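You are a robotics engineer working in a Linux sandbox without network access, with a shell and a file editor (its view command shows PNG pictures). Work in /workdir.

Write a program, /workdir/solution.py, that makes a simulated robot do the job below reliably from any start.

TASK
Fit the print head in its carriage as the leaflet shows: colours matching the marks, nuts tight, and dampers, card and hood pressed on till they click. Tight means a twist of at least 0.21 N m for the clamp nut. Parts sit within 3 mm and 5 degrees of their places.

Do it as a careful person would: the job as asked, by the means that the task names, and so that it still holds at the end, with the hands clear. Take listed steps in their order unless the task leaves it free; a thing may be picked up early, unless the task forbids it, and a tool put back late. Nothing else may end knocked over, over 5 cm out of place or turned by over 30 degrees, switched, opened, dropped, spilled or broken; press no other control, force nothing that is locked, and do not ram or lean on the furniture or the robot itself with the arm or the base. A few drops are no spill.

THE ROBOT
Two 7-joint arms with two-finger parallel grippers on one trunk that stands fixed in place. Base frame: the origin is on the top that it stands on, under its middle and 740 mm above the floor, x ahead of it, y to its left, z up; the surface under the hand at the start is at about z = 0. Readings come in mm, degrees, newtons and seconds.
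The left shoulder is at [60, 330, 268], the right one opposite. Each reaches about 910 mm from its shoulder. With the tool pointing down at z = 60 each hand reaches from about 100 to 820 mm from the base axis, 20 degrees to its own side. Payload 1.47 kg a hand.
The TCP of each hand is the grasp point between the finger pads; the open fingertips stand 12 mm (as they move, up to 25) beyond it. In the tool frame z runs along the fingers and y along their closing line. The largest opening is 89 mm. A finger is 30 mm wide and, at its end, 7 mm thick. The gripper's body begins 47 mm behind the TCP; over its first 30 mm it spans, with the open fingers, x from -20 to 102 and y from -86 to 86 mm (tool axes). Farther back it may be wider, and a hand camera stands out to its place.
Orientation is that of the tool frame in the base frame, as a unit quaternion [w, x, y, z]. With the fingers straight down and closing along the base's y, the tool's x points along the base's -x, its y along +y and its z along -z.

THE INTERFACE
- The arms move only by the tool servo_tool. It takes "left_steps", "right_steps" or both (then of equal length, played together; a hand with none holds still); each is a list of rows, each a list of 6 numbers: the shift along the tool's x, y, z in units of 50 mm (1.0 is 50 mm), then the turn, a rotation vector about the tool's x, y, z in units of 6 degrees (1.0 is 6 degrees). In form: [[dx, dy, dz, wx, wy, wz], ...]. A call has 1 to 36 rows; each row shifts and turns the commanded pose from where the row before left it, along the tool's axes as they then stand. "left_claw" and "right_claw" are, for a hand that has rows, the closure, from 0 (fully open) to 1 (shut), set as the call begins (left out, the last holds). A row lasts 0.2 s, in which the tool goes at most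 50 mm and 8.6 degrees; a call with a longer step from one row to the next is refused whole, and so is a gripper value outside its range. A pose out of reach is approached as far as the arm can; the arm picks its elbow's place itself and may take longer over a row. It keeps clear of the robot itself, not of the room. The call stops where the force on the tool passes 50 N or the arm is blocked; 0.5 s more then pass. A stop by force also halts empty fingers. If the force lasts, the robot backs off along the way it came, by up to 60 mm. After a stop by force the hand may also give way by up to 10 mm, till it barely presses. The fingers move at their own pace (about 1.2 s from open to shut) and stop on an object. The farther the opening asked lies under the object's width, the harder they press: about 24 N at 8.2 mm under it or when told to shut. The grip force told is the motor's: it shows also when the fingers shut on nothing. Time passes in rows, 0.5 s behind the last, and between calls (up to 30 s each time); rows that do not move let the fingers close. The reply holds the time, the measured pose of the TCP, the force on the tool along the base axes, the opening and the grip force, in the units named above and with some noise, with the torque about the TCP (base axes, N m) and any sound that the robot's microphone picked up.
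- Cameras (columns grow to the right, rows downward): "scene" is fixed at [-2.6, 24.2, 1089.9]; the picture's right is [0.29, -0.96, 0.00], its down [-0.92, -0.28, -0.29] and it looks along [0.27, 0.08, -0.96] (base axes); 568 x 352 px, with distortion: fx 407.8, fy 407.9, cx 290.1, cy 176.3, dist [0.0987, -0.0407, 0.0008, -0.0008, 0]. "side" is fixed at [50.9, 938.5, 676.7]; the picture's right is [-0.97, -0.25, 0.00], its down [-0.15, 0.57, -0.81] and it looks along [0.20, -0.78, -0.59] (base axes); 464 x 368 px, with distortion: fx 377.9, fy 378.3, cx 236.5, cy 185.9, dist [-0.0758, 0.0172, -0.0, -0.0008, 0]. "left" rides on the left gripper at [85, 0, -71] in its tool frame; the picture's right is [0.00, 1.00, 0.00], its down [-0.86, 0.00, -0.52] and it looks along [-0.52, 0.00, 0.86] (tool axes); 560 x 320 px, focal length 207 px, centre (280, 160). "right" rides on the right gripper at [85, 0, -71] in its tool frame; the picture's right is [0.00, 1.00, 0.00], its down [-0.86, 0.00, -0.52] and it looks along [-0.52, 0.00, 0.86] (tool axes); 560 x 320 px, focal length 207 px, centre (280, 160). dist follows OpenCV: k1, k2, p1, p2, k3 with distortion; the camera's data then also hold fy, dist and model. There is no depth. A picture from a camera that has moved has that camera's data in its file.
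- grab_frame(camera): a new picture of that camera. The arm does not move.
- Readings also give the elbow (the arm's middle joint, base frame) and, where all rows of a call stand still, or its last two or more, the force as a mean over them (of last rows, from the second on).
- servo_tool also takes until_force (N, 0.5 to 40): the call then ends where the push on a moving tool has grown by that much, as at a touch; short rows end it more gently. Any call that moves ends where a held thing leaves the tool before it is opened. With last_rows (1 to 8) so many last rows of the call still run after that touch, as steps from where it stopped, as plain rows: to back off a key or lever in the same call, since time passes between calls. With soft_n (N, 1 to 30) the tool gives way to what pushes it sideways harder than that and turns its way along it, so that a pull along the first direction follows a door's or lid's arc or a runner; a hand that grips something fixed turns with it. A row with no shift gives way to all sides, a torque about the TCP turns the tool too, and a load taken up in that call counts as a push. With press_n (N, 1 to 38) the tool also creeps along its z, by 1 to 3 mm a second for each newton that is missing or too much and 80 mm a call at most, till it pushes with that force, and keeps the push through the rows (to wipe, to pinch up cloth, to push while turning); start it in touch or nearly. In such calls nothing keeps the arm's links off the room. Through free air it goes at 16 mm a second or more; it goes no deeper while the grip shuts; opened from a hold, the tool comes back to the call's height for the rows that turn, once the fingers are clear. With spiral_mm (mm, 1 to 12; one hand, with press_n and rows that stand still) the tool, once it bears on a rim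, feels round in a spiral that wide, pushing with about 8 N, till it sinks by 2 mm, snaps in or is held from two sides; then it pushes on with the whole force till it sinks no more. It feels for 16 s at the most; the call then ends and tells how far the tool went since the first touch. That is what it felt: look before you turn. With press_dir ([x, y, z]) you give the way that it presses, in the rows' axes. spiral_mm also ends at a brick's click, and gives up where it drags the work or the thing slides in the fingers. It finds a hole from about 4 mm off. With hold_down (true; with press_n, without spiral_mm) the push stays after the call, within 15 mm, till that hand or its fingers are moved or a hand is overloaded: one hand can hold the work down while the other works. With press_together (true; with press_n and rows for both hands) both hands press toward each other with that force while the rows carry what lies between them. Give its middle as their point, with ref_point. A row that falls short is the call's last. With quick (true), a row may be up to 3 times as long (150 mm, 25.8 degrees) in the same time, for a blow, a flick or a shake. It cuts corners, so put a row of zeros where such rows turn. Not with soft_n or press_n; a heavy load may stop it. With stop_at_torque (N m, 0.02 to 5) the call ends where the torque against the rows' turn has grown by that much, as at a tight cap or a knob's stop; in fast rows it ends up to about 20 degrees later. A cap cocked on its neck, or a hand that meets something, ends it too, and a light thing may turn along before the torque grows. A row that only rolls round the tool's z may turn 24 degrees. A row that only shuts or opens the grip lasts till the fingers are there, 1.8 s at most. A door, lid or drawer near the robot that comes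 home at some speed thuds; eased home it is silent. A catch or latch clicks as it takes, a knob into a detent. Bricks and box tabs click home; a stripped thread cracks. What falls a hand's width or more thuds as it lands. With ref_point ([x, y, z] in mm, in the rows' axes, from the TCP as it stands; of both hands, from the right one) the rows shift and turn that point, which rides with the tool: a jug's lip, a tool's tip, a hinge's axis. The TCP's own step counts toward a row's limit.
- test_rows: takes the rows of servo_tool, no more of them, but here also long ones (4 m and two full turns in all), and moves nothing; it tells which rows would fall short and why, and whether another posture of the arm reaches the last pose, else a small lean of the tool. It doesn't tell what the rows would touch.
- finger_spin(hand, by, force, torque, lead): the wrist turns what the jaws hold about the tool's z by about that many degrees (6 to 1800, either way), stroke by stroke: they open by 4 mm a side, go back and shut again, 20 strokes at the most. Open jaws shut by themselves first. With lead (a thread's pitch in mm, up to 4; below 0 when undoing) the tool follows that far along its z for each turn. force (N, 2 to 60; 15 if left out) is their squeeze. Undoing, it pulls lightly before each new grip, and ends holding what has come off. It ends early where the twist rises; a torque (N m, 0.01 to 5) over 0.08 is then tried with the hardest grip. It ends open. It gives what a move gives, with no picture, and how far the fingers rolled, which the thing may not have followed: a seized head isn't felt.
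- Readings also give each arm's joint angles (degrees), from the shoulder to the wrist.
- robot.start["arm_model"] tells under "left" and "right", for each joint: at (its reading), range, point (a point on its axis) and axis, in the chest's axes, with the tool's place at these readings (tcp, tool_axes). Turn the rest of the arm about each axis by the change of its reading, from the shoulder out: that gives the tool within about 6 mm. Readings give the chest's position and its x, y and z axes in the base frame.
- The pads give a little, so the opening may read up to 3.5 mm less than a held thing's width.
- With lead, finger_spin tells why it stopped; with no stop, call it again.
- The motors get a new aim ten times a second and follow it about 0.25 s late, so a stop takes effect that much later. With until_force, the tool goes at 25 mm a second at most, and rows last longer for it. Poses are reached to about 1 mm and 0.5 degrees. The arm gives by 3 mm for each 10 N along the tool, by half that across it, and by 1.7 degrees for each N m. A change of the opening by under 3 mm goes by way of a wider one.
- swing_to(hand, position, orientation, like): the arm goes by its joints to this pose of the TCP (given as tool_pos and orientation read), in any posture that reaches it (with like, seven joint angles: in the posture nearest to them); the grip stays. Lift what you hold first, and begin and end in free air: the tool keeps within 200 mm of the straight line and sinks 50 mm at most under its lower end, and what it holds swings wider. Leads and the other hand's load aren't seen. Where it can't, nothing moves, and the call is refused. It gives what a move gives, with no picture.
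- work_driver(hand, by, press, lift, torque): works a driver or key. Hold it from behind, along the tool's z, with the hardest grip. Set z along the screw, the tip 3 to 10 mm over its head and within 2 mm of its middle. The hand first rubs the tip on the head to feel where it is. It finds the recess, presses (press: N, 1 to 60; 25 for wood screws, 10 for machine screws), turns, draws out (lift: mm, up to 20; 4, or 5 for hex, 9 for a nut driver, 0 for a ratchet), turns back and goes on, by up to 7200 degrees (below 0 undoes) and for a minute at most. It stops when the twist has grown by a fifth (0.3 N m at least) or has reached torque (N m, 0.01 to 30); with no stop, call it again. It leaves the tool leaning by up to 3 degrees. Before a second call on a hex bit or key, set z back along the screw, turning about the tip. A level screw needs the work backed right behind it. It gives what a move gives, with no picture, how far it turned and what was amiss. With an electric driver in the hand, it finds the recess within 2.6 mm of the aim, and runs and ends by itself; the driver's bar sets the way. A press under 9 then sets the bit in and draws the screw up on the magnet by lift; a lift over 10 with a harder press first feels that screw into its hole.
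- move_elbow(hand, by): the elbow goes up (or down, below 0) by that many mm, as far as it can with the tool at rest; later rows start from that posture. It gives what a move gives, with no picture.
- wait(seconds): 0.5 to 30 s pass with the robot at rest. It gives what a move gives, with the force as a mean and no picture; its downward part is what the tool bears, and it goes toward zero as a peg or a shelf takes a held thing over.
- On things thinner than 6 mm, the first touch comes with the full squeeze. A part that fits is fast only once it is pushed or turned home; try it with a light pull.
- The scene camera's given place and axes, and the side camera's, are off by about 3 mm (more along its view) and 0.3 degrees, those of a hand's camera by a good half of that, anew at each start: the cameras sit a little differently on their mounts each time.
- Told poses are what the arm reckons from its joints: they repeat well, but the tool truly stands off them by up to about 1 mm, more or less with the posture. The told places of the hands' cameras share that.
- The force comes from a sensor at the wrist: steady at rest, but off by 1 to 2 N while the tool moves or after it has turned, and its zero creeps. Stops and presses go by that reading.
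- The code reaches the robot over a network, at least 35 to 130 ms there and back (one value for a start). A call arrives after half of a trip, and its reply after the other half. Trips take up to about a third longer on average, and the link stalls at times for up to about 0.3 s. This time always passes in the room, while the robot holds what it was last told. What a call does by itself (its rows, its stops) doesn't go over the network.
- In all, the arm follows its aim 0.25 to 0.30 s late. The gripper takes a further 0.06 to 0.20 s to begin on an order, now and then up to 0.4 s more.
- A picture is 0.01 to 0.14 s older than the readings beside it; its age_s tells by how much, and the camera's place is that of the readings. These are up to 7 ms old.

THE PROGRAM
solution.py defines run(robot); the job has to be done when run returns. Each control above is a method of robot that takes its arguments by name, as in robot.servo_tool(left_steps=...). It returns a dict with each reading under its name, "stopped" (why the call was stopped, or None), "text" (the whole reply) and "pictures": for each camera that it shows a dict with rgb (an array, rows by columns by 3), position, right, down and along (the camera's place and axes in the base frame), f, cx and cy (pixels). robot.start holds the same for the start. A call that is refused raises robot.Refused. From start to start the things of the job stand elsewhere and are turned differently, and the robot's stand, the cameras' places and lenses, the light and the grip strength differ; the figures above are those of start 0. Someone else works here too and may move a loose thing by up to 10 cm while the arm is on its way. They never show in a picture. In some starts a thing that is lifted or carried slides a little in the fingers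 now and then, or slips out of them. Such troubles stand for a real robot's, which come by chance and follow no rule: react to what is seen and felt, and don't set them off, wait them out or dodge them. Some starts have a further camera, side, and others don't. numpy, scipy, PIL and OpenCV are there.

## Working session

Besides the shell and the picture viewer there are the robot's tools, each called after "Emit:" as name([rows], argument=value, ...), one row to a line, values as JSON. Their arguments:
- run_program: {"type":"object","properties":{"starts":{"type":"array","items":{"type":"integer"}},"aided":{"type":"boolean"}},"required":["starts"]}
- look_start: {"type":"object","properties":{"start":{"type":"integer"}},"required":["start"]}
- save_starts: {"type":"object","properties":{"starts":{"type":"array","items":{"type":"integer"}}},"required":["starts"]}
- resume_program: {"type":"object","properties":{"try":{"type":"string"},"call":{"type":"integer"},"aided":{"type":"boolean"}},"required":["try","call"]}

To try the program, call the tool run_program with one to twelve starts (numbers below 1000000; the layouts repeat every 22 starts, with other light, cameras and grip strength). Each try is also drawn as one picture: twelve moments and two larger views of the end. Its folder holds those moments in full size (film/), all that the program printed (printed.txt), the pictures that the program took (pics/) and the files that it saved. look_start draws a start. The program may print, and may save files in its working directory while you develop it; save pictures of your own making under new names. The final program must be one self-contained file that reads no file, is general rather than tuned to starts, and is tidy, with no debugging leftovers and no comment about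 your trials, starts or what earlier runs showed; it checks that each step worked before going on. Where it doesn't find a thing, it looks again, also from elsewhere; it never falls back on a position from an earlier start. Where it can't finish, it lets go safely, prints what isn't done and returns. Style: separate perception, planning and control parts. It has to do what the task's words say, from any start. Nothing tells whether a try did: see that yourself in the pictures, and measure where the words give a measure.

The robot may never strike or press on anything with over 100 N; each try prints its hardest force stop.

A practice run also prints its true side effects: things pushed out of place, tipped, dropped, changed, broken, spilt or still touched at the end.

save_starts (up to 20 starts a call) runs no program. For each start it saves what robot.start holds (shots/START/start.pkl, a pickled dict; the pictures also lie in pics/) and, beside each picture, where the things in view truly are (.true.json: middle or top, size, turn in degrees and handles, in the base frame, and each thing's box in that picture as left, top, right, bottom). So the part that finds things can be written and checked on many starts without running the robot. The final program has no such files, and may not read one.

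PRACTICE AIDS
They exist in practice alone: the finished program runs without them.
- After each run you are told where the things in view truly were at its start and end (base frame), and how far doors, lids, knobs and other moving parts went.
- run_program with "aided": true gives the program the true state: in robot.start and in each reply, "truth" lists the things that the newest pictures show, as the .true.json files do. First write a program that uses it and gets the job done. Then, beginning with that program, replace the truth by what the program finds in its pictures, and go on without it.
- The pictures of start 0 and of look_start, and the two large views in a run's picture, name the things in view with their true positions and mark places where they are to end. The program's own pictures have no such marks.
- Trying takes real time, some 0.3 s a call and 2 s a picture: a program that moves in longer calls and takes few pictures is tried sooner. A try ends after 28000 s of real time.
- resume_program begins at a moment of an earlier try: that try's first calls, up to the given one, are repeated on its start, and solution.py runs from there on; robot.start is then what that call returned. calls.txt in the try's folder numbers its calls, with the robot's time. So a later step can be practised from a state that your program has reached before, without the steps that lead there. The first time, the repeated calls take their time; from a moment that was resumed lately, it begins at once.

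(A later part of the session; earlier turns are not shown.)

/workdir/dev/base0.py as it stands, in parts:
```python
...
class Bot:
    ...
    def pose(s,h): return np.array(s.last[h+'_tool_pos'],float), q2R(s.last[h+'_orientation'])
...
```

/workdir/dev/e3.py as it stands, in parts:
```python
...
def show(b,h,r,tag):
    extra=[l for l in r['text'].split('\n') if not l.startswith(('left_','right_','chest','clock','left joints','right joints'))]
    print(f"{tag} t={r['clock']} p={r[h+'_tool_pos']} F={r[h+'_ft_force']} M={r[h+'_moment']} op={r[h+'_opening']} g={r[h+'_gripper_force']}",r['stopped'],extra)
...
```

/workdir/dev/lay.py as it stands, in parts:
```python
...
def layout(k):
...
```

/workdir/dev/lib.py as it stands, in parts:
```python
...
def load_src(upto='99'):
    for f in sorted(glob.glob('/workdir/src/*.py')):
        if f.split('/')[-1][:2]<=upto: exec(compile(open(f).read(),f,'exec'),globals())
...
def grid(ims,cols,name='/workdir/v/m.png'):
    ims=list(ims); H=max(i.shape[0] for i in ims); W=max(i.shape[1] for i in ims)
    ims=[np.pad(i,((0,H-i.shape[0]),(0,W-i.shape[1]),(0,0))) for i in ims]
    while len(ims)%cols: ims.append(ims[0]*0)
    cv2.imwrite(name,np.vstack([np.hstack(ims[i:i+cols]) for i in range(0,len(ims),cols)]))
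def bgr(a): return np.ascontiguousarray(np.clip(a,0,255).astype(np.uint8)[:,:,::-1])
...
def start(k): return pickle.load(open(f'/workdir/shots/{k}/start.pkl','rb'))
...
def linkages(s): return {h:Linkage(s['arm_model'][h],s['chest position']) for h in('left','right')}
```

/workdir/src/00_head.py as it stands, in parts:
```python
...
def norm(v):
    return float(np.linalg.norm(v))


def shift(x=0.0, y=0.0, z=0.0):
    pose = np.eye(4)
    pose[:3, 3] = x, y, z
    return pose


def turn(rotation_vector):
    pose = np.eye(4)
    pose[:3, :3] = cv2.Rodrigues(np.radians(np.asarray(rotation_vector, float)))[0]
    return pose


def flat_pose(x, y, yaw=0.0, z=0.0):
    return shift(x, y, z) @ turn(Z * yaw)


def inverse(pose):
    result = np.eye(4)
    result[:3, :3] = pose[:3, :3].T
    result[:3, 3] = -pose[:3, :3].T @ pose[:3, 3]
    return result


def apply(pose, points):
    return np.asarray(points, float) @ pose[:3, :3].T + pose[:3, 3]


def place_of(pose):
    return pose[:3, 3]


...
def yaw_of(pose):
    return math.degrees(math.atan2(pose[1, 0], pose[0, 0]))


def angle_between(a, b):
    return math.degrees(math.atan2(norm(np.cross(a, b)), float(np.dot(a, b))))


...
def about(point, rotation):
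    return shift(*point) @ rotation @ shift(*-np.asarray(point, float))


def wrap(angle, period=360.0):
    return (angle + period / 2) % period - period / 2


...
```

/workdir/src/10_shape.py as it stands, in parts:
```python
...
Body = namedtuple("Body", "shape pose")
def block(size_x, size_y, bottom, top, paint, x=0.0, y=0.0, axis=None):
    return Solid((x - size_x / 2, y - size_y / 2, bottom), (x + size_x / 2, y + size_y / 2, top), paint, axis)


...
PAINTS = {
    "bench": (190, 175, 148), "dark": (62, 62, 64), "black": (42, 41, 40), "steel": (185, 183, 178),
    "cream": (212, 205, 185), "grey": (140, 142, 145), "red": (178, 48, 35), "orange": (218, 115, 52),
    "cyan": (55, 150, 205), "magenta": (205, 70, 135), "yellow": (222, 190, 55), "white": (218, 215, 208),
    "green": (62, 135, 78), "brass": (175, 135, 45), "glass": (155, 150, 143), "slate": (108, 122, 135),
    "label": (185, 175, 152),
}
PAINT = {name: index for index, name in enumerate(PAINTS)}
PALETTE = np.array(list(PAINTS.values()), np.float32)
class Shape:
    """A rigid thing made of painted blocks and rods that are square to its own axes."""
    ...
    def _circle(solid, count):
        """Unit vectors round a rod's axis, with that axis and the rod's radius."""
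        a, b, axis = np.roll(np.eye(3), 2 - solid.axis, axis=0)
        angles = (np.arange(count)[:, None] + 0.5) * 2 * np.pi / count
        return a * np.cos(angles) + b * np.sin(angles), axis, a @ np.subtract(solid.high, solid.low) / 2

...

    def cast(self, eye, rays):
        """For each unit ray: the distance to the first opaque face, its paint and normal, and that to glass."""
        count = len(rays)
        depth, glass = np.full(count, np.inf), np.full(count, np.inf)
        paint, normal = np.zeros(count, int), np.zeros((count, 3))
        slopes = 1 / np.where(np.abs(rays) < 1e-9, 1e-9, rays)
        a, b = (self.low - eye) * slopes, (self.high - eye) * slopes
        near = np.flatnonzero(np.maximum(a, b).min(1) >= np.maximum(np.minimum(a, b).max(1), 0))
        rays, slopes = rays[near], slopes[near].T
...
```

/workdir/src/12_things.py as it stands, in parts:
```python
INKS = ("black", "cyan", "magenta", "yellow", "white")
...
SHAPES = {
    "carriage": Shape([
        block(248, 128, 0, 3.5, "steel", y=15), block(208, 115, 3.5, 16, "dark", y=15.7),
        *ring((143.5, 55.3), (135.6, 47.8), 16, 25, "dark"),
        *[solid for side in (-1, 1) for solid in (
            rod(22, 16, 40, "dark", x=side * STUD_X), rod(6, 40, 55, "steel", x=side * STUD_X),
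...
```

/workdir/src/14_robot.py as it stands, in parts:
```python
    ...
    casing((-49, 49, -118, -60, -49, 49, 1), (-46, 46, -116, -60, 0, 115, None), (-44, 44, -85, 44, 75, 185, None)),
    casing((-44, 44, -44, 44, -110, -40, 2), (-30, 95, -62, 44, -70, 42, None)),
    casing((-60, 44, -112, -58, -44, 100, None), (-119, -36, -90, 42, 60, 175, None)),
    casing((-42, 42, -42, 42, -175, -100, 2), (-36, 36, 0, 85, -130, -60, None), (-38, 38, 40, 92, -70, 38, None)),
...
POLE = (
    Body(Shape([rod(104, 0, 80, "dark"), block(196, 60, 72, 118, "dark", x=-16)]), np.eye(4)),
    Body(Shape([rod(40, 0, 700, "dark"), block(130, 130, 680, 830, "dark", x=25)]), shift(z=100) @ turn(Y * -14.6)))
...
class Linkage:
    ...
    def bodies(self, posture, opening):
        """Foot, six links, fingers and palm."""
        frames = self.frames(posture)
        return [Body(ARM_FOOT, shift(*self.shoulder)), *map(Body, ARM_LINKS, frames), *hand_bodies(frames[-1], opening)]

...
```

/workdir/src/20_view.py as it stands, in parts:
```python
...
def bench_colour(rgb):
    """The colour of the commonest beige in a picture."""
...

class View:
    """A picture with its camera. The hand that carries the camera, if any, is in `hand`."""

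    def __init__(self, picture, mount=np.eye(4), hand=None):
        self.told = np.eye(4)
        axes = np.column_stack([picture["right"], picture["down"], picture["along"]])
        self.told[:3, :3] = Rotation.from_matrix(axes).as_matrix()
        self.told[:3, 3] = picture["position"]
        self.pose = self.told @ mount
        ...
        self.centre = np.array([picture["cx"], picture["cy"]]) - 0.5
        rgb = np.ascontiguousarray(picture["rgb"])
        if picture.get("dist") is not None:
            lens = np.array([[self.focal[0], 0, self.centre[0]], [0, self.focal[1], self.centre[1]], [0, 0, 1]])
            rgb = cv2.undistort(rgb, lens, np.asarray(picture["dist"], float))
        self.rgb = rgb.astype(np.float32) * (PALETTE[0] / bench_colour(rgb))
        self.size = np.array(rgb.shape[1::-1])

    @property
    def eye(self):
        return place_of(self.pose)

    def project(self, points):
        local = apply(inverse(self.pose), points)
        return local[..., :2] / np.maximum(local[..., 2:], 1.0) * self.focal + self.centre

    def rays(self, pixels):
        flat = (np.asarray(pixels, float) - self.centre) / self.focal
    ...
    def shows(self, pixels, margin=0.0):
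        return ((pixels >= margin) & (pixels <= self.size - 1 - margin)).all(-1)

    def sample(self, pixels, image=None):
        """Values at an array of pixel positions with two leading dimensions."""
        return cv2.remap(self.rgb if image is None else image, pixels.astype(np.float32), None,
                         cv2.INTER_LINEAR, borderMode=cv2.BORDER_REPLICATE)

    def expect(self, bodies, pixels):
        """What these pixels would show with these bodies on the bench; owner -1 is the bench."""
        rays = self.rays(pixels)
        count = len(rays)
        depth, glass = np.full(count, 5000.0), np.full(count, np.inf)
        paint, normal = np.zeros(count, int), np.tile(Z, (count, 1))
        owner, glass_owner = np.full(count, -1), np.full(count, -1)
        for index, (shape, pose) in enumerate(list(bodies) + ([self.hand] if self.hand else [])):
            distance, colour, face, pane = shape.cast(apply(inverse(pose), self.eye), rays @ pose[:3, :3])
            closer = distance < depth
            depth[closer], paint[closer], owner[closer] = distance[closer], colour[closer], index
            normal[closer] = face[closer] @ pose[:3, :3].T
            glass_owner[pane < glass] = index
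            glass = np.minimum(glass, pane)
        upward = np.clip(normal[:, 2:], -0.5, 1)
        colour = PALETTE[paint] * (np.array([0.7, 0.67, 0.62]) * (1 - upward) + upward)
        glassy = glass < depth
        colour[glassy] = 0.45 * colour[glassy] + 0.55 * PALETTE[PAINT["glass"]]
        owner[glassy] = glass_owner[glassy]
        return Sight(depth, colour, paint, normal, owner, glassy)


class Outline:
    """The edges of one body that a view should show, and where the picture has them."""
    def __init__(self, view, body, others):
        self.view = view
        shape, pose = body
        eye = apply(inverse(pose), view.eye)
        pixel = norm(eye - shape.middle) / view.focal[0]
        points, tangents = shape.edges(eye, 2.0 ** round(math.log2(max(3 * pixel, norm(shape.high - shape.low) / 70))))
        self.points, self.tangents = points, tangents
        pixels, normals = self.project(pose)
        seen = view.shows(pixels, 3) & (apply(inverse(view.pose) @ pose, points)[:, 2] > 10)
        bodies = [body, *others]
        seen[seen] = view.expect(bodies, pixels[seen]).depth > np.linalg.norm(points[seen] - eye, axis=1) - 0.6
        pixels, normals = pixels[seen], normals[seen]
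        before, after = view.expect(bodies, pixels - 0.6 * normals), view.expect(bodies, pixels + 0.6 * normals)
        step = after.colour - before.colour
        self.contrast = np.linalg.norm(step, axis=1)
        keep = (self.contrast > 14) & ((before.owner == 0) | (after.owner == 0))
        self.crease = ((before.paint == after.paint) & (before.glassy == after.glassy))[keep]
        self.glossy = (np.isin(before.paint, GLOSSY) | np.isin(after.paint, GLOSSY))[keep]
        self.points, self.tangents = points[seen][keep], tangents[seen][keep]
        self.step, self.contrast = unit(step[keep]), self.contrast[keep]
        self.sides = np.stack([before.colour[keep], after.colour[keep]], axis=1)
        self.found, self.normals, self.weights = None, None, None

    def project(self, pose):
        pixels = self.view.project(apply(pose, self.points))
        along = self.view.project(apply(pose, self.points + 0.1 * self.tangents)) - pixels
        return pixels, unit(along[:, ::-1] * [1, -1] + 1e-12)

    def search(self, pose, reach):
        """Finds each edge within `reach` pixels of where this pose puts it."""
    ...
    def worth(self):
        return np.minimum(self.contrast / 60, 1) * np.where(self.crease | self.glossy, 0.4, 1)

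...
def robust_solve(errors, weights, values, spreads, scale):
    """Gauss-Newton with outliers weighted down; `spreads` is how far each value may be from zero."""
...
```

View /workdir/v/m.png

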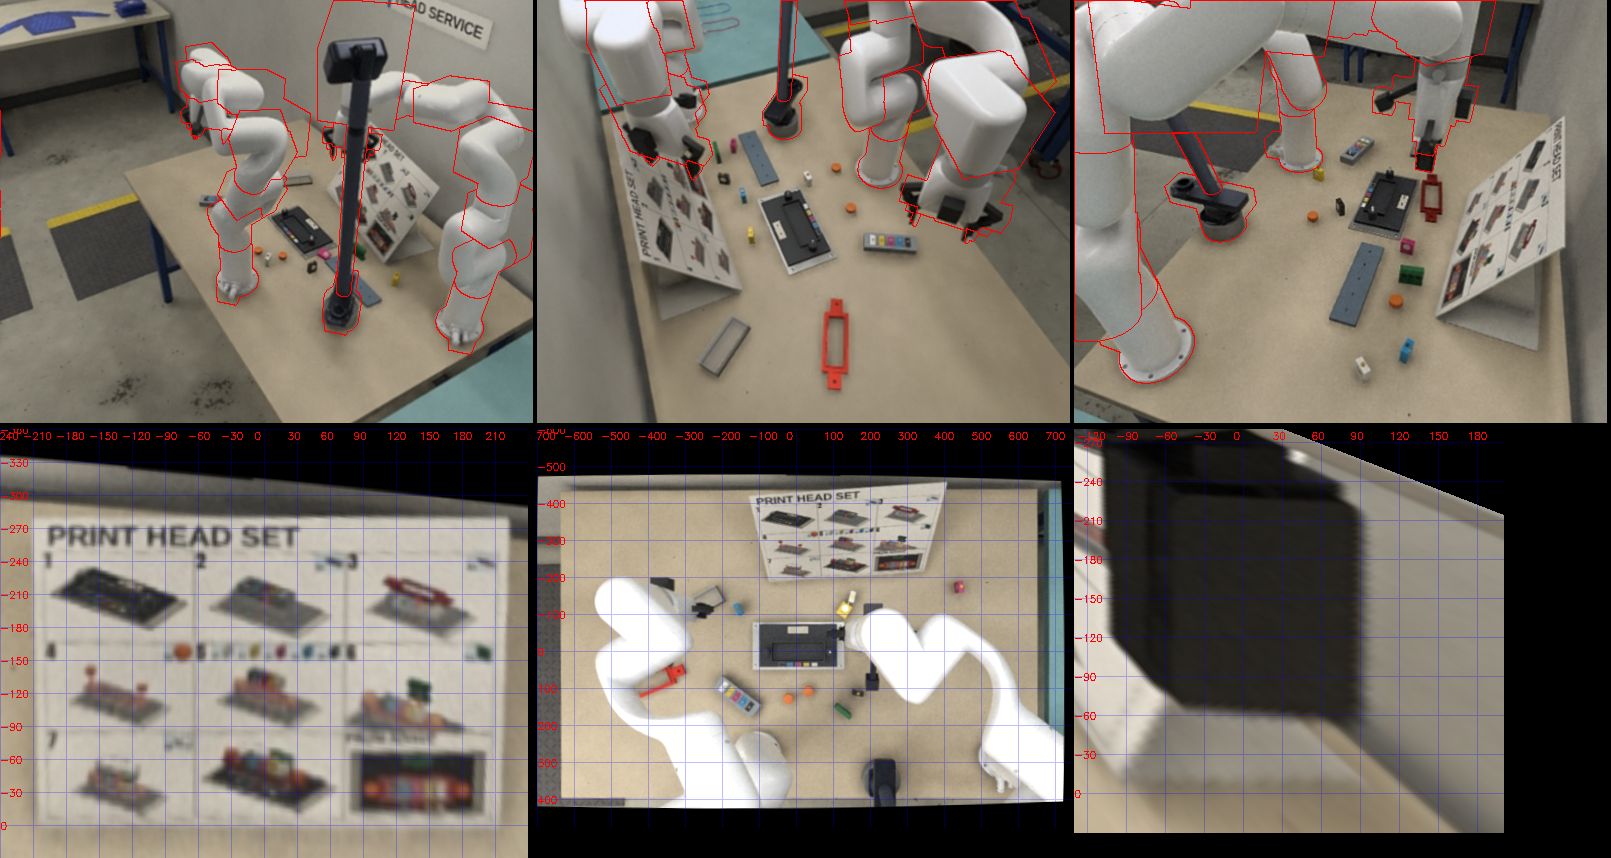

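```bash
cd /workdir && python3 - <<'E'
p='/workdir/src/00_head.py'; s=open(p).read()
s+='''

def nudge(values):
    """The pose for a shift and a rotation vector."""
    return shift(*values[:3]) @ turn(values[3:6])


def flat_poses(places, yaws):
    poses = np.tile(np.eye(4), (len(places), 1, 1))
    poses[:, :3, :3] = Rotation.from_rotvec(np.outer(yaws, Z), degrees=True).as_matrix()
    poses[:, :2, 3] = places[:, :2]
    return poses
'''
open(p,'w').write(s)
p='/workdir/src/10_shape.py'; s=open(p).read()
s=s.replace('''    "label": (185, 175, 152),
''','''    "label": (185, 175, 152), "paper": (200, 196, 186), "print": (95, 85, 80), "any": (128, 128, 128),
''')
s=s.replace('''    def cast(self, eye, rays):''','''    @functools.cached_property
    def skin(self):
        """Spots all over the surface: their places, normals, areas and paints."""
        spacing, spots = norm(self.high - self.low) ** 0.75 / 5.5, []
        for solid, low, high, paint in zip(self.solids, self.lows, self.highs, self.paints):
            counts = np.maximum(np.round((high - low) / spacing), 1)
            cell, middle = (high - low) / counts, (low + high) / 2
            ticks = [low[k] + cell[k] * (np.arange(counts[k]) + 0.5) for k in range(3)]
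            for k, side in itertools.product(range(3) if solid.axis is None else [solid.axis], (-1, 1)):
                for place in itertools.product(*ticks[:k], [high[k] if side > 0 else low[k]], *ticks[k + 1:]):
                    if solid.axis is None or norm(np.delete((place - middle) / (high - low), k)) < 0.5:
                        spots.append((place, side * np.eye(3)[k], cell.prod() / cell[k], paint))
            if solid.axis is not None:
                spokes, axis, radius = self._circle(solid, max(4, round(3 * counts[solid.axis - 1])))
                area = 2 * np.pi * radius / len(spokes) * cell[solid.axis]
                spots += [(middle + radius * spoke + (tick - middle[solid.axis]) * axis, spoke, area, paint)
                          for spoke in spokes for tick in ticks[solid.axis]]
        places, normals, areas, paints = (np.array(column) for column in zip(*spots))
        bare = ~self.contains(places + 0.05 * normals) & (areas > 0.08 * spacing ** 2)
        return places[bare].astype(np.float32), normals[bare].astype(np.float32), areas[bare], paints[bare]

    def contains(self, points):
        offsets = (points[:, None] - (self.lows + self.highs) / 2) / (self.highs - self.lows)
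        radial = np.array([np.zeros(3) if s.axis is None else 1 - np.eye(3)[s.axis] for s in self.solids])
        return ((np.abs(offsets).max(2) < 0.5) & (np.linalg.norm(offsets * radial, axis=2) < 0.5)).any(1)

    def cast(self, eye, rays):''')
open(p,'w').write(s)
p='/workdir/src/12_things.py'; s=open(p).read()
s=s.rstrip()[:-1]+'''    "leaflet": Shape([
        *[block(10, 240, -1, 0, "paper", x=x, y=120) for x in (-204, -67, 67, 204)],
        *[block(420, 9, -1, 0, "paper", y=y) for y in (5, 292)],
        *[block(60, 22, -1, 0, "print", x=x, y=y) for x in (-134, 0, 134) for y in (38, 120, 210)]]),
}
LEAFLET_LEAN = 62.0
LEAFLET_STAND = Shape([block(430, 305, -120, 2, "any", y=149)])
'''
open(p,'w').write(s)
p='/workdir/src/14_robot.py'; s=open(p).read()
for c in ('"white"','"black"','"dark"'): s=s.replace(c,'"any"')
open(p,'w').write(s)

p='/workdir/src/20_view.py'; s=open(p).read()
a=s.index('class View:'); b=s.index('    @property\n    def eye')
s=s[:a]+'''def even_out(rgb):
    """Scales a picture so that the bench has its own colour everywhere, whatever the light."""
    small = cv2.resize(rgb, None, fx=0.25, fy=0.25, interpolation=cv2.INTER_AREA).astype(np.float32)
    overall = bench_colour(rgb)
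    logs, light = np.log((small + 1) / (overall + 1)), np.zeros_like(small)
    for tint_spread, level_spread, width in ((0.04, 0.3, 14), (0.025, 0.12, 9), (0.02, 0.07, 7)):
        rest = logs - light
        level = rest.mean(2, keepdims=True)
        weight = np.exp(-0.5 * (((rest - level) / tint_spread) ** 2).sum(2) - 0.5 * (level[..., 0] / level_spread) ** 2)
        total = cv2.GaussianBlur(weight, None, width)[..., None] + 0.02
        light += cv2.GaussianBlur(rest * weight[..., None], None, width) / total
    return rgb * cv2.resize(PALETTE[0] / overall * np.exp(-light), rgb.shape[1::-1])


def colour_features(rgb):
    logs = np.log(rgb + 20)
    return np.stack([np.log(rgb.mean(-1) + 20), logs[..., 0] - logs[..., 1], logs[..., 2] - logs[..., 1]], axis=-1)


@functools.lru_cache(maxsize=None)
def match_table():
    """How well each colour, in steps of 3, matches each paint in light or shade, from 0 to 1."""
    colours = np.indices((86, 86, 86), np.float32).reshape(3, -1).T * 3 + 1
    features, level = colour_features(colours), colours.mean(1)
    table = np.ones((len(PAINTS), len(colours)), np.float16)
    for name, paint in PAINT.items():
        base = PALETTE[paint]
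        shade = np.clip(level / base.mean(), 0.5, 1.08 if name == "bench" else 1.2)[:, None]
        warmth = np.minimum(shade, 1) ** (np.float32([-0.11, 0, 0.19]) * (0.3 if name == "bench" else 1))
        miss = features - colour_features(base * shade * warmth)
        spread = 0.022 + 2.5 / (level + 20) + {"bench": 0, "print": 0.5}.get(name, 0.22 * norm(colour_features(base)[1:]))
        if name != "any":
            table[paint] = np.exp(-0.5 * ((miss[:, 0] / 0.1) ** 2 + (miss[:, 1] ** 2 + miss[:, 2] ** 2) / spread ** 2))
    table[0] *= np.interp(level / PALETTE[0].mean(), (0.4, 0.7, 0.9), (0.2, 0.55, 1))
    return table


class View:
    """A picture with its camera; `robot` holds the robot's own bodies as they stood then."""

    def __init__(self, picture, camera=None, mount=np.eye(4), robot=()):
        self.told = np.eye(4)
        axes = np.column_stack([picture["right"], picture["down"], picture["along"]])
        self.told[:3, :3] = Rotation.from_matrix(axes).as_matrix()
        self.told[:3, 3] = picture["position"]
        self.camera, self.pose = camera, self.told @ mount
        self.focal = np.array([picture["f"], picture.get("fy", picture["f"])])
        self.centre = np.array([picture["cx"], picture["cy"]]) - 0.5
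        rgb = np.ascontiguousarray(picture["rgb"])
        self.valid = np.ones(rgb.shape[:2], bool)
        if picture.get("dist") is not None:
            lens = np.array([[self.focal[0], 0, self.centre[0]], [0, self.focal[1], self.centre[1]], [0, 0, 1]])
            distortion = np.asarray(picture["dist"], float)
            rgb = cv2.undistort(rgb, lens, distortion)
            self.valid = cv2.undistort(self.valid.astype(np.float32), lens, distortion) > 0.99
        self.rgb = even_out(rgb)
        self.size = np.array(rgb.shape[1::-1])
        self.robot = [body for body in robot if self.window(body) is not None]

    @functools.cached_property
    def codes(self):
        """Each pixel's column in the match table."""
        steps = self.rgb * (85.0 / np.maximum(self.rgb.max(2, keepdims=True), 255))
        return steps.astype(np.int32) @ np.int32([86 * 86, 86, 1])

    def window(self, body, margin=0):
        """Left, top, right and bottom of the part of the picture where a body may show, or None."""
        corners = apply(body.pose, body.shape.corners)
        if (apply(inverse(self.pose), corners)[:, 2] < 1).all():
            return None
        pixels = self.project(corners)
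        low = np.maximum(pixels.min(0) - margin, 0).astype(int)
        high = np.minimum(pixels.max(0) + margin + 2, self.size).astype(int)
        return (*low, *high) if (high > low).all() else None

'''+s[b:]
s=s.replace('list(bodies) + ([self.hand] if self.hand else [])','[*bodies, *self.robot]')
s=s.replace('''((before.owner == 0) | (after.owner == 0))
''','''((before.owner == 0) | (after.owner == 0))
        keep &= (before.paint != PAINT["any"]) & (after.paint != PAINT["any"])
''')
open(p,'w').write(s)
E
cat > src/22_search.py <<'E'


class Evidence:
    """What is left to explain in a view, or in a window of it, besides the bench and the known bodies."""

    def __init__(self, view, bodies, window=None):
        self.view, self.limits = view, window or (0, 0, *view.size)
        left, top, right, bottom = self.limits
        self.depth = np.zeros(view.valid.shape, np.float32)
        self.depth[top + 1:bottom - 1, left + 1:right - 1] = 5000
        self.depth *= view.valid
        self.bench = match_table()[0][view.codes].astype(np.float32)
        self.explained = self.bench.copy()
        for body in [*view.robot, *bodies]:
            self.add(body)

    def draw(self, body):
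        """The rows and columns that a body may cover, and its distances and paints there."""
        window = self.view.window(body, 2) or (0, 0, 0, 0)
        left, top = np.maximum(window[:2], self.limits[:2])
        right, bottom = np.maximum(np.minimum(window[2:], self.limits[2:]), (left, top))
        pixels = np.stack(np.meshgrid(np.arange(left, right), np.arange(top, bottom)), axis=-1)
        rays = self.view.rays(pixels.reshape(-1, 2)) @ body.pose[:3, :3]
        depth, paint, _, glass = body.shape.cast(apply(inverse(body.pose), self.view.eye), rays)
        paint[glass < depth] = PAINT["glass"]
        size = pixels.shape[:2]
        return np.s_[top:bottom, left:right], np.minimum(depth, glass).reshape(size), paint.reshape(size)

    def add(self, body):
        area, depth, paints = self.draw(body)
        closer = depth < self.depth[area]
        self.depth[area][closer] = depth[closer]
        for paint in np.unique(paints[closer]):
            near = cv2.dilate((closer & (paints == paint)).astype(np.uint8), np.ones((5, 5), np.uint8))
            self.explained[area] = np.maximum(self.explained[area], near * match_table()[paint][self.view.codes[area]])

    def rate(self, shape, poses):
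        """For many poses of a shape: how much more of the view it would explain, and how much of it would show."""
        places, normals, areas, paints = shape.skin
        local = (inverse(self.view.pose) @ poses).astype(np.float32)
        x, y, z = np.moveaxis(local[:, :3, :3] @ places.T + local[:, :3, 3:], 1, 0)
        eyes = -np.einsum("nij,ni->nj", local[:, :3, :3], local[:, :3, 3])
        square = x * x + y * y + z * z
        columns, rows = (np.clip(side / np.maximum(z, 1) * np.float32(focal) + np.float32(centre + 0.5), 0, size - 1)
                         .astype(int) for side, focal, centre, size in
                         zip((x, y), self.view.focal, self.view.centre, self.view.size))
        pixels = rows * self.view.size[0] + columns
        weight = np.maximum(eyes @ normals.T - (places * normals).sum(1), 0) / square * areas.astype(np.float32)
        weight *= square < (self.depth.take(pixels) + 4) ** 2
        gain = match_table()[paints, self.view.codes.take(pixels)] - self.explained.take(pixels)
        return np.array([(weight * gain).sum(1), weight.sum(1)])

    def rate_exactly(self, body):
        """As `rate`, for one pose and pixel by pixel."""
        area, depth, paints = self.draw(body)
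        shown = depth < self.depth[area] + 4
        gain = match_table()[paints[shown], self.view.codes[area][shown]] - self.explained[area][shown]
        weight = depth[shown] / self.view.focal.prod()
        return np.array([weight @ gain, weight.sum()])

    def from_above(self, places, paints):
        """For a grid of places: unexplained paint of these kinds, bench, and how well each place is seen."""
        unexplained = np.maximum(match_table()[paints].max(0)[self.view.codes] - self.explained, 0)
        layers = self.view.sample(self.view.project(places), np.dstack([unexplained, self.bench, self.depth]))
        distance = np.linalg.norm(places - self.view.eye, axis=-1)
        weight = (distance < layers[..., 2] + 25) * 300 / distance
        return np.array([layers[..., 0] * weight, layers[..., 1] * weight, weight])


def likely_places(evidence, places, paints, width, count):
    """The places of a grid where a patch of these paints, about this wide, lies alone on the bench."""
    paint, bench, weight = sum(each.from_above(places, paints) for each in evidence)
    cell = norm(places[0, 1] - places[0, 0])

    def mean(layer, spread):
        return cv2.GaussianBlur(layer, None, spread / cell) / (cv2.GaussianBlur(weight, None, spread / cell) + 0.1)

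    merit = (mean(paint, width / 3) - mean(paint, width)) * np.minimum(mean(bench, width / 2 + 25), 0.45) ** 2
    found = []
    while len(found) < count and merit.max() > 0.002:
        found.append(places[np.unravel_index(merit.argmax(), merit.shape)])
        merit[np.linalg.norm(places - found[-1], axis=-1) < width] = 0
    return found


def shaken(poses, centre, spreads, random):
    """The poses, each shifted and turned at random about the shape's centre, along the base axes."""
    noise = random.normal(size=(len(poses), 6)) * spreads
    result = poses.copy()
    result[:, :3, :3] = Rotation.from_rotvec(noise[:, 3:], degrees=True).as_matrix() @ poses[:, :3, :3]
    result[:, :3, 3] += noise[:, :3] + (poses - result)[:, :3, :3] @ centre
    return result


def best_pose(evidence, shape, poses, spreads, rounds=5):
    """Improves the best of these poses by ever smaller random changes, and gives the very best."""
    random = np.random.default_rng(0)
    for done in range(rounds + 1):
        gains = sum(each.rate(shape, poses) for each in evidence)[0]
        best = poses[np.argsort(-gains)[:max(16 >> done, 3)]]
        copies = np.repeat(best, 200 // len(best), axis=0)
        poses = np.concatenate([best, shaken(copies, shape.middle, np.multiply(spreads, 0.7 ** done), random)])
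    return poses[0]


def scattered(rest, place, radius, count, yaws=(-180, 180)):
    """Random poses of a thing that rests on the bench in this way, near this place."""
    random = np.random.default_rng(0)
    places = np.asarray(place)[:2] + random.normal(size=(count, 2)) * np.divide(radius, 2)
    return flat_poses(places, random.uniform(*yaws, count)) @ rest


def likeness(evidence, body):
    """From -1, where the views show bare bench, to 1, where they show just this body; 0 if it is hidden."""
    gain, weight = sum(each.rate_exactly(body) for each in evidence)
    return gain / (weight + 0.3)
E
cat > dev/t1.py <<'E'
exec(open('/workdir/dev/lib.py').read()); load_src('22')
sys.path.insert(0,'dev'); from lay import layout
t=time.time(); match_table(); print(time.time()-t)
for k in map(int,sys.argv[1:]):
    s=start(k); K=linkages(s); t=time.time()
    rb=[b for h in K for b in K[h].bodies(np.array(s[h+'_joint angles']),88)]+list(POLE)
    ev=[Evidence(View(p,c,robot=rb),[]) for c,p in s['pictures'].items() if c!='side']; t1=time.time()
    g=np.stack(np.meshgrid(np.arange(-150,850,5.),np.arange(-750,750,5.),[16.]),-1)[:,:,0]
    sh=SHAPES['carriage']; R=[]
    for pl in likely_places(ev,g,[PAINT['dark']],150,2):
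        P=best_pose(ev,sh,scattered(shift(y=-15),pl,40,1200),(6,6,0,0,0,5))
        for f in (0,180):
            Q=best_pose(ev,sh,(P@about((0,15,0),turn(Z*f)))[None],(2,2,0,0,0,1),2); R.append((likeness(ev,Body(sh,Q)),Q))
    R.sort(key=lambda r:-r[0]); C=R[0][1]; t2=time.time()
    for e in ev: e.add(Body(sh,C))
    sh=SHAPES['leaflet']; y=yaw_of(C)
    P=best_pose(ev,sh,C@scattered(turn(X*LEAFLET_LEAN),(0,220),(300,100),4000,(-20,20)),(14,14,0,0,0,4),6)
    T=layout(k%22)['print head leaflet']; D=inverse(flat_pose(*T['centre'][:2],T['yaw']))@P
    print(k,place_of(C)[:2].round(),round(y,1),np.array([r[0] for r in R]),'leaf',place_of(D)[:2].round(),round(yaw_of(D),1),likeness(ev,Body(sh,P)).round(2),np.diff([t,t1,t2,time.time()]).round(1),flush=True)
E
python3 dev/t1.py $(seq 0 19)
```

```text
1.117811679840088
0 [343. 217.] -91.4 [0.68 0.64 0.39 0.37] leaf [  5. -94.] -0.5 0.53 [0.6 0.6 0.3]
1 [ 363. -174.] -44.6 [0.4  0.33 0.12 0.11] leaf [  4. -90.] -0.9 0.27 [0.5 0.6 0.4]
2 [-153.  375.] 95.2 [0.53 0.53 0.43 0.38] leaf [-661. -650.] 130.6 0.46 [0.5 0.5 0.1]
3 [341. 219.] -90.4 [0.45 0.39 0.36 0.31] leaf [  3. -93.] -0.7 0.32 [0.6 0.7 0.3]
4 [336. 220.] -89.6 [0.66 0.62 0.37 0.36] leaf [ -5. -87.] -2.8 0.65 [0.5 0.7 0.3]
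5 [ 368. -170.] -46.6 [0.6  0.52 0.48 0.42] leaf [  3. -94.] 0.2 0.62 [0.5 0.7 0.4]
6 [324. 195.] -134.4 [0.47 0.41 0.33 0.33] leaf [  7. -92.] 0.9 0.22 [0.6 0.7 0.4]
7 [338. 219.] -90.5 [0.76 0.65 0.51 0.51] leaf [ -1. -93.] -0.3 0.63 [0.6 0.8 0.4]
8 [326. 198.] -134.7 [0.63 0.57 0.43 0.42] leaf [  1. -90.] 0.8 0.46 [0.6 0.7 0.4]
9 [343. 219.] -89.7 [0.66 0.59 0.19 0.18] leaf [  1. -92.] 0.4 0.51 [0.6 0.6 0.3]
10 [338. 222.] -90.4 [0.7  0.6  0.59 0.51] leaf [  4. -94.] -0.2 0.64 [0.5 0.8 0.4]
11 [328. 130.] -135.8 [0.64 0.6  0.43 0.43] leaf [  1. -86.] 1.2 0.31 [0.6 0.7 0.4]
12 [289. 171.] -90.2 [0.75 0.65 0.53 0.53] leaf [  2. -95.] 1.5 0.58 [0.6 0.7 0.4]
13 [326. 197.] -135.2 [0.63 0.56 0.52 0.48] leaf [ -2. -88.] -0.1 0.59 [0.5 0.8 0.4]
14 [325. 194.] -134.5 [0.59 0.58 0.51 0.5 ] leaf [ -1. -91.] -1.4 0.15 [0.7 0.7 0.4]
15 [327. 200.] -134.5 [0.67 0.6  0.46 0.46] leaf [  2. -88.] -1.0 0.59 [0.6 0.6 0.3]
16 [337. 221.] -90.2 [0.65 0.6  0.38 0.38] leaf [ -3. -87.] -1.2 0.62 [0.6 0.7 0.3]
17 [327. 198.] -135.5 [0.56 0.5  0.14 0.12] leaf [ -2. -89.] -1.0 0.14 [0.6 0.6 0.4]
18 [296. 172.] -89.8 [0.38 0.38 0.36 0.35] leaf [ -2. -86.] 1.6 0.5 [0.5 0.7 0.4]
19 [329. 201.] -134.6 [0.48 0.44 0.19 0.19] leaf [-18. -86.] 0.5 0.08 [0.8 0.7 0.4]
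```

```bash
cd /workdir && python3 - <<'E'
exec(open('/workdir/dev/lib.py').read()); load_src('22')
ims=[]
for k,c in ((1,'scene'),(18,'scene'),(18,'left')):
    s=start(k); K=linkages(s)
    rb=[b for h in K for b in K[h].bodies(np.array(s[h+'_joint angles']),88)]+list(POLE)
    e=Evidence(View(s['pictures'][c],c,robot=rb),[]); M=match_table()
    ims+=[bgr(e.view.rgb),bgr(np.dstack([e.explained]*3)*255),bgr(255.*np.dstack([M[PAINT[p]][e.view.codes] for p in('dark','steel','paper')]))]
grid(ims,3)
E
```

```text
(no output)
```

View /workdir/v/m.png

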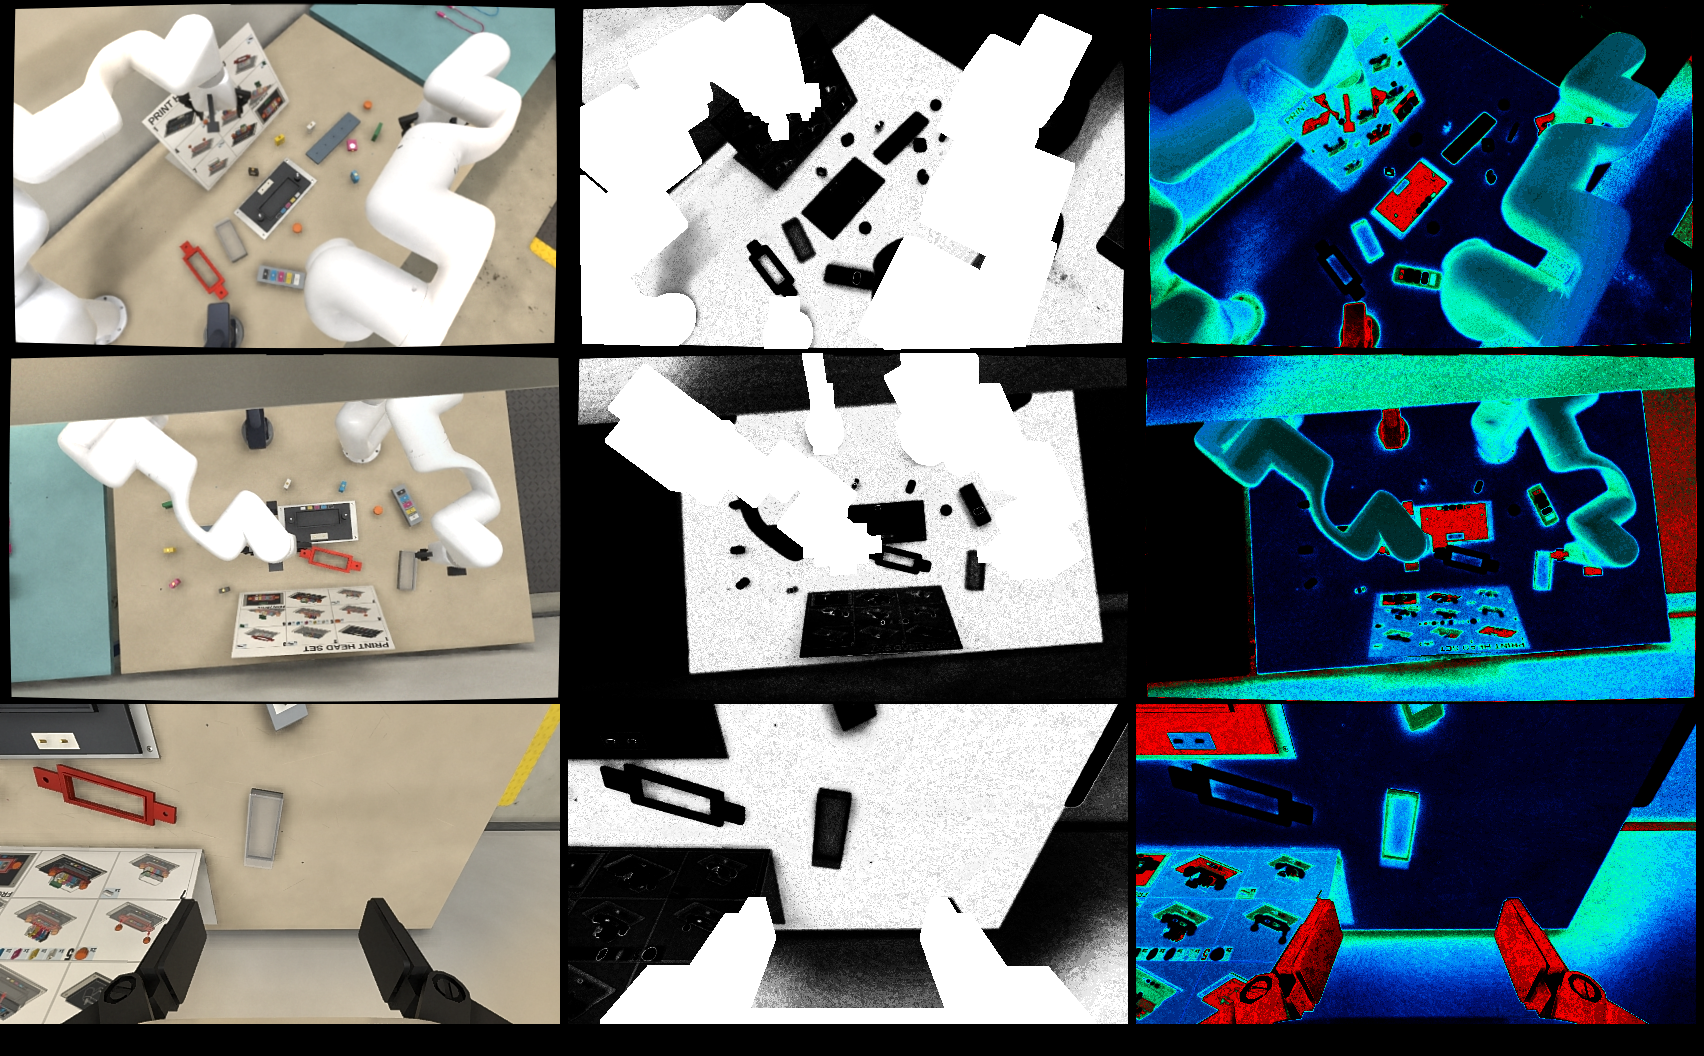

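```bash
cd /workdir && python3 - <<'E'
p='/workdir/src/14_robot.py'; s=open(p).read()
s=s.replace('(-30, 95, -62, 44, -70, 42, None)','(-30, 95, -44, 62, -70, 42, None)').replace('(-60, 44, -112, -58, -44, 100, None), (-119, -36, -90, 42, 60, 175, None)','(-85, 44, 52, 108, -44, 100, None), (-119, -30, -42, 90, 55, 175, None)')
open(p,'w').write(s)
p='/workdir/src/20_view.py'; s=open(p).read()
s=s.replace('1.08 if name == "bench" else 1.2','{"bench": 1.08, "dark": 1.5, "steel": 1.4}.get(name, 1.25)')
s+='''

def refine(views, body, others, spreads, reaches=(5, 3, 2), axes=np.eye(4)):
    """Fits a body's edges to the views. It may shift and turn along these axes by about the spreads.

    Gives the body and the share of its edges that the views bear out.
    """
    pivot = axes.copy()
    pivot[:3, 3] = apply(body.pose, body.shape.middle)
    values, support = np.zeros(6), 0.0

    def posed(values):
        return pivot @ nudge(values) @ inverse(pivot) @ body.pose

    def errors(values):
        pose = posed(values)
        return np.concatenate([outline.errors(pose) for outline in outlines])

    for reach in reaches:
        outlines = outlines_of(views, Body(body.shape, posed(values)), others, reach)
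        if not outlines:
            return body, 0.0
        weights = np.concatenate([outline.weights for outline in outlines])
        values = robust_solve(errors, weights, values, np.maximum(spreads, 1e-3), max(0.7, reach / 2.5))
        support = weights @ np.exp(-0.5 * errors(values) ** 2) / (sum(o.worth().sum() for o in outlines) + 2)
    return Body(body.shape, posed(values)), support


def outlines_of(views, body, others, reach):
    outlines = [Outline(view, body, view.near(body, others)) for view in views if view.window(body)]
    outlines = [outline for outline in outlines if len(outline.points) > 3]
    for outline in outlines:
        outline.search(body.pose, reach)
    return outlines


def calibrate(views, body, body_spreads, mount_spreads):
    """How one camera truly sits on its mount, from its views of a body, and that body's pose."""
    values = np.zeros(12)

    def errors(values):
        pose, mount = body.pose @ nudge(values), nudge(values[6:])
        return np.concatenate([outline.errors(pose, outline.view.told @ mount) for outline in outlines])

    for reach in (8, 6, 4, 3, 2, 2):
        outlines = outlines_of(views, Body(body.shape, body.pose @ nudge(values)), (), reach)
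        if not outlines:
            break
        weights = np.concatenate([outline.weights for outline in outlines])
        values = robust_solve(errors, weights, values, np.maximum([*body_spreads, *mount_spreads], 1e-3),
                              max(0.7, reach / 2.5))
        for view in views:
            view.pose = view.told @ nudge(values[6:])
    return nudge(values[6:]), Body(body.shape, body.pose @ nudge(values))
'''
s=s.replace('''    @property
    def eye(self):''','''    def near(self, body, others):
        """Those of the other bodies, and of the robot's, that may touch this one in the picture."""
        left, top, right, bottom = self.window(body, 3)
        windows = [(other, self.window(other)) for other in [*others, *self.robot]]
        return [other for other, w in windows if w and w[0] < right and w[2] > left and w[1] < bottom and w[3] > top]

    @property
    def eye(self):''').replace('enumerate([*bodies, *self.robot])','enumerate(bodies)')
open(p,'w').write(s)
p='/workdir/src/12_things.py'; s=open(p).read()
s+='''
# The ways in which a thing may lie, as turns from upright.
UPRIGHT, UPSIDE_DOWN = [(0, 0, 0)], [(180, 0, 0)]
ON_SIDE, ON_OTHER_SIDE, ON_END = [(90, 0, 0)], [(-90, 0, 0)], [(0, 90, 0)]

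Kind = namedtuple("Kind", "paints width lies")
KINDS = {
    "carriage": Kind(["dark"], 150, UPRIGHT),
    "peg board": Kind(["slate"], 130, UPRIGHT),
    "frame": Kind(["red"], 130, UPRIGHT + UPSIDE_DOWN),
    "head": Kind(["grey", "cyan", "magenta", "yellow"], 80, UPRIGHT + ON_SIDE + ON_OTHER_SIDE),
    "hood": Kind(["glass", "black"], 80, UPRIGHT + ON_SIDE + UPSIDE_DOWN),
    "card": Kind(["green"], 40, UPRIGHT + ON_SIDE + ON_END + UPSIDE_DOWN),
    "nut": Kind(["orange"], 28, UPRIGHT + UPSIDE_DOWN + ON_SIDE + [(37.5, 0, 0)]),
    **{ink: Kind([ink], 28, UPRIGHT + ON_SIDE + ON_END) for ink in (*INKS[1:4], "black", "white")},
}


def kind_of(name):
    return name.rstrip(" 12")


def resting(shape, lie):
    """The pose of a shape that lies on the bench in this way, with its middle over the origin."""
    pose = turn(lie)
    return shift(*-apply(pose, shape.middle)[:2], -apply(pose, shape.points)[:, 2].min()) @ pose


def middle_of(body):
    return apply(body.pose, body.shape.middle)


def lowest_of(body):
    return apply(body.pose, body.shape.points)[:, 2].min()


def tilt_of(pose):
    return angle_between(pose[:3, 2], Z)
'''
open(p,'w').write(s)
E
cat >> src/22_search.py <<'E'


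Finding = namedtuple("Finding", "body likeness support")


def merit_of(finding):
    return finding.likeness + finding.support


def grid_of(pose, xs, ys, height, cell=5.0):
    return apply(pose, np.stack(np.meshgrid(np.arange(*xs, cell), np.arange(*ys, cell), [height]), axis=-1)[:, :, 0])


def find_at(evidence, kind, place, others):
    """The pose of a thing of this kind, flat on the bench near this place, that explains the most."""
    shape, width = SHAPES[kind], KINDS[kind].width
    views, results = [each.view for each in evidence], []
    for lie in KINDS[kind].lies:
        pose = best_pose(evidence, shape, scattered(resting(shape, lie), place, width / 3.5, int(7 * width)),
                         (width / 20 + 1, width / 20 + 1, 0, 0, 0, 600 / width), rounds=4)
        for half_turn in (0, 180) if kind in ("carriage", "head") or tilt_of(pose) % 180 > 1 else (0,):
            body = Body(shape, about(middle_of(Body(shape, pose)), turn(Z * half_turn)) @ pose)
            results.append((sum(each.rate_exactly(body) for each in evidence)[0] * (0.93 if any(lie) else 1), body))
    results.sort(key=lambda result: -result[0])
    findings = []
    for _, body in results[:2 if kind in ("carriage", "head") else 1]:
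        body, support = refine(views, body, others, (3, 3, 0, 0, 0, 5), (3, 2))
        findings.append(Finding(body, likeness(evidence, body), support))
    return max(findings, key=merit_of)


def find_anywhere(evidence, kind, places, others):
    """The best finding of a thing of this kind over a grid of places, or None."""
    paints = [PAINT[paint] for paint in KINDS[kind].paints]
    findings = []
    for place in likely_places(evidence, places, paints, KINDS[kind].width, 4):
        probe = Body(SHAPES[kind], shift(*place[:2]))
        shown = sorted(evidence, key=lambda each: -each.rate(probe.shape, probe.pose[None])[1, 0])
        findings.append(find_at(shown[:4], kind, place, others))
        if merit_of(findings[-1]) > SURE:
            break
    return max(findings, key=merit_of, default=None)


SURE, LIKELY = 1.2, 0.6
E
cat >> dev/lib.py <<'E'
TN={'print head':'head','clamp frame':'frame','clamp nut':'nut 1','clamp nut2':'nut 2','driver card':'card','damper hood':'hood','print head leaflet':'leaflet','peg board':'peg board'}
def truth_of(k):
    sys.path.insert(0,'/workdir/dev'); from lay import layout
    return {TN.get(n,n.split()[0]):t for n,t in layout(k%22).items()}
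def terr(T,n,b):
    c=[t for m,t in T.items() if kind_of(m)==kind_of(n)]
    if not c: return 0,0,0
    t=min(c,key=lambda t:norm(t['centre']-middle_of(b)))
    dy=0 if kind_of(n)=='nut' or t['tilt']>45 else wrap(yaw_of(b.pose)-t['yaw']+(90 if n in INKS and t['size'][0]>t['size'][1] else 0),360 if n=='head' else 180)
    return norm(t['centre']-middle_of(b)),dy,tilt_of(b.pose)-t['tilt']
E
cat > dev/t2.py <<'E'
exec(open('/workdir/dev/lib.py').read()); load_src('22')
for k in map(int,sys.argv[1:]):
    s=start(k); K=linkages(s); t=time.time(); T=truth_of(k)
    L=[dict(cam=c,pic=p,read=s) for c,p in s['pictures'].items()]+pickle.load(open(f'runs/006_start{k}/log.pkl','rb'))
    ev=[Evidence(View(e['pic'],e['cam'],robot=[b for h in K for b in K[h].bodies(np.array(e['read'][h+'_joint angles']),88)]+list(POLE)),[]) for e in L if e['cam']!='side']
    f=find_anywhere(ev[:3],'carriage',grid_of(np.eye(4),(-150,850),(-750,750),16),[]); C=f.body.pose; out=f'{k} C {f.likeness:.2f} {f.support:.2f}'
    P=best_pose(ev[:3],SHAPES['leaflet'],C@scattered(turn(X*LEAFLET_LEAN),(0,220),(300,100),4000,(-20,20)),(14,14,0,0,0,4),6)
    known=[f.body,Body(LEAFLET_STAND,P)]
    for e in ev: e.add(known[0]); e.add(known[1])
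    for n in ('peg board','frame','head','hood','card','nut 1','nut 2','cyan','magenta','yellow','black','white'):
        f=find_anywhere(ev,kind_of(n),grid_of(C,(-650,650),(-420,300),SHAPES[kind_of(n)].middle[2]),known)
        if f is None: out+=f' |{n} NONE'; continue
        known.append(f.body)
        for e in ev: e.add(f.body)
        d=terr(T,n,f.body); out+=f' |{n[:2]} {f.likeness*100:.0f} {f.support*100:.0f}'+(' !!%.0f,%.0f,%.0f'%d if d[0]>5 or abs(d[1])>8 or abs(d[2])>20 else '')
    print(out,round(time.time()-t),flush=True)
E
export OMP_NUM_THREADS=1 OPENBLAS_NUM_THREADS=1; python3 dev/t2.py 0 1 2 4 6 7 > /tmp/a & python3 dev/t2.py 8 11 13 15 16 17 >/tmp/b; wait; cat /tmp/a /tmp/b
```

```text
0 C 0.71 0.48 |pe 75 87 |fr 60 60 |he 49 64 |ho 43 42 !!6,-2,0 |ca 29 57 |nu 59 76 |nu 48 74 |cy 27 63 |ma 29 55 |ye 39 41 |bl 16 13 !!753,-81,90 |wh 39 50 14
1 C 0.42 0.64 |pe 68 67 |fr 64 63 |he 48 51 |ho 54 61 |ca 33 59 |nu 65 69 |nu 61 74 |cy 27 44 |ma 38 62 |ye 49 53 |bl 7 59 |wh 36 60 13
2 C 0.45 0.79 |pe 68 60 |fr 57 56 |he 43 41 |ho 54 47 |ca 33 60 |nu 53 51 |nu 48 45 |cy 21 51 |ma 21 40 |ye 25 34 !!5,-2,90 |bl 38 10 !!852,-53,90 |wh 45 38 12
4 C 0.69 0.50 |pe 80 74 |fr 48 43 |he 49 49 |ho 47 60 |ca 34 60 |nu 56 79 |nu 59 67 |cy 31 63 |ma 9 43 |ye 45 64 |bl 11 17 !!820,-65,90 |wh 49 65 12
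6 C 0.49 0.75 |pe 72 88 |fr 53 53 |he 41 47 |ho 73 5 !!378,78,90 |ca 36 66 |nu 62 63 |nu 65 62 |cy 15 45 |ma 22 48 |ye 36 42 |bl -6 60 |wh 61 12 !!461,87,90 11
7 C 0.78 0.73 |pe 88 76 |fr 56 57 |he 83 9 !!577,-10,90 |ho 49 72 |ca 33 57 |nu 55 58 |nu 41 62 |cy 33 66 |ma 46 65 |ye 50 64 |bl 1 57 |wh 59 15 !!808,14,90 11
8 C 0.66 0.56 |pe 75 59 |fr 57 74 |he 42 54 |ho 41 77 |ca 23 74 |nu 61 71 |nu 53 49 |cy 5 43 |ma 33 60 |ye 48 59 |bl 35 12 !!511,88,0 |wh 56 8 !!576,-58,90 13
11 C 0.68 0.51 |pe 74 84 |fr 60 68 |he 43 54 |ho 50 72 |ca 12 55 |nu 59 83 |nu 55 63 |cy 5 11 !!478,18,90 |ma 40 63 |ye 46 53 |bl -2 61 |wh 35 52 !!444,-86,90 12
13 C 0.69 0.64 |pe 68 81 |fr 57 68 |he 34 61 |ho 64 2 !!698,-7,0 |ca 36 63 |nu 61 67 |nu 58 69 |cy 23 55 |ma 31 61 |ye 27 38 |bl 53 15 !!650,-12,0 |wh 59 22 !!630,81,90 10
15 C 0.70 0.69 |pe 78 80 |fr 60 81 |he 48 55 |ho 49 72 |ca 37 59 |nu 61 87 |nu 56 85 |cy 19 70 |ma 33 78 |ye 41 67 |bl 53 14 !!752,72,0 |wh 46 59 10
16 C 0.67 0.49 |pe 77 80 |fr 59 41 |he 71 21 !!532,-101,90 |ho 44 68 |ca 31 57 |nu 64 65 |nu 54 58 |cy 20 48 |ma 36 55 |ye 44 43 |bl -3 46 |wh 41 47 13
17 C 0.57 0.67 |pe 68 78 |fr 49 63 |he 46 45 |ho 64 10 !!606,-67,0 |ca 40 48 |nu 60 75 |nu 50 70 |cy 26 62 |ma 18 24 !!11,8,0 |ye 40 46 |bl 40 15 !!619,-16,0 |wh 64 6 !!616,45,90 12
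```

```bash
cd /workdir && python3 - <<'E'
exec(open('/workdir/dev/lib.py').read()); load_src('22')
L=pickle.load(open('runs/004_start0/log.pkl','rb')); T=truth_of(0); ims=[]
V=[View(e['pic']) for e in L]
for n in ('black','cyan','white','card'):
    c=np.array(T[n]['centre']); vs=sorted([v for v in V if v.shows(v.project(c),40)],key=lambda v:norm(v.eye-c))[:4]
    for v in vs: ims.append(cv2.resize(cv2.getRectSubPix(bgr(v.rgb),(90,90),tuple(map(float,v.project(c))))[::-1,::-1],(200,200),interpolation=cv2.INTER_CUBIC))
    for k in (1,2,8,16):
        c=np.array(truth_of(k)[n]['centre']); W=[View(e['pic']) for e in pickle.load(open(f'runs/006_start{k}/log.pkl','rb'))]
        v=sorted([v for v in W if v.shows(v.project(c),20) and v.project(c)[1]<200],key=lambda v:norm(v.eye-c))[0]
        ims.append(cv2.resize(cv2.getRectSubPix(bgr(v.rgb),(40,40),tuple(map(float,v.project(c))))[::-1,::-1],(200,200),interpolation=cv2.INTER_CUBIC))
grid(ims,8)
E
```

```text
(no output)
```

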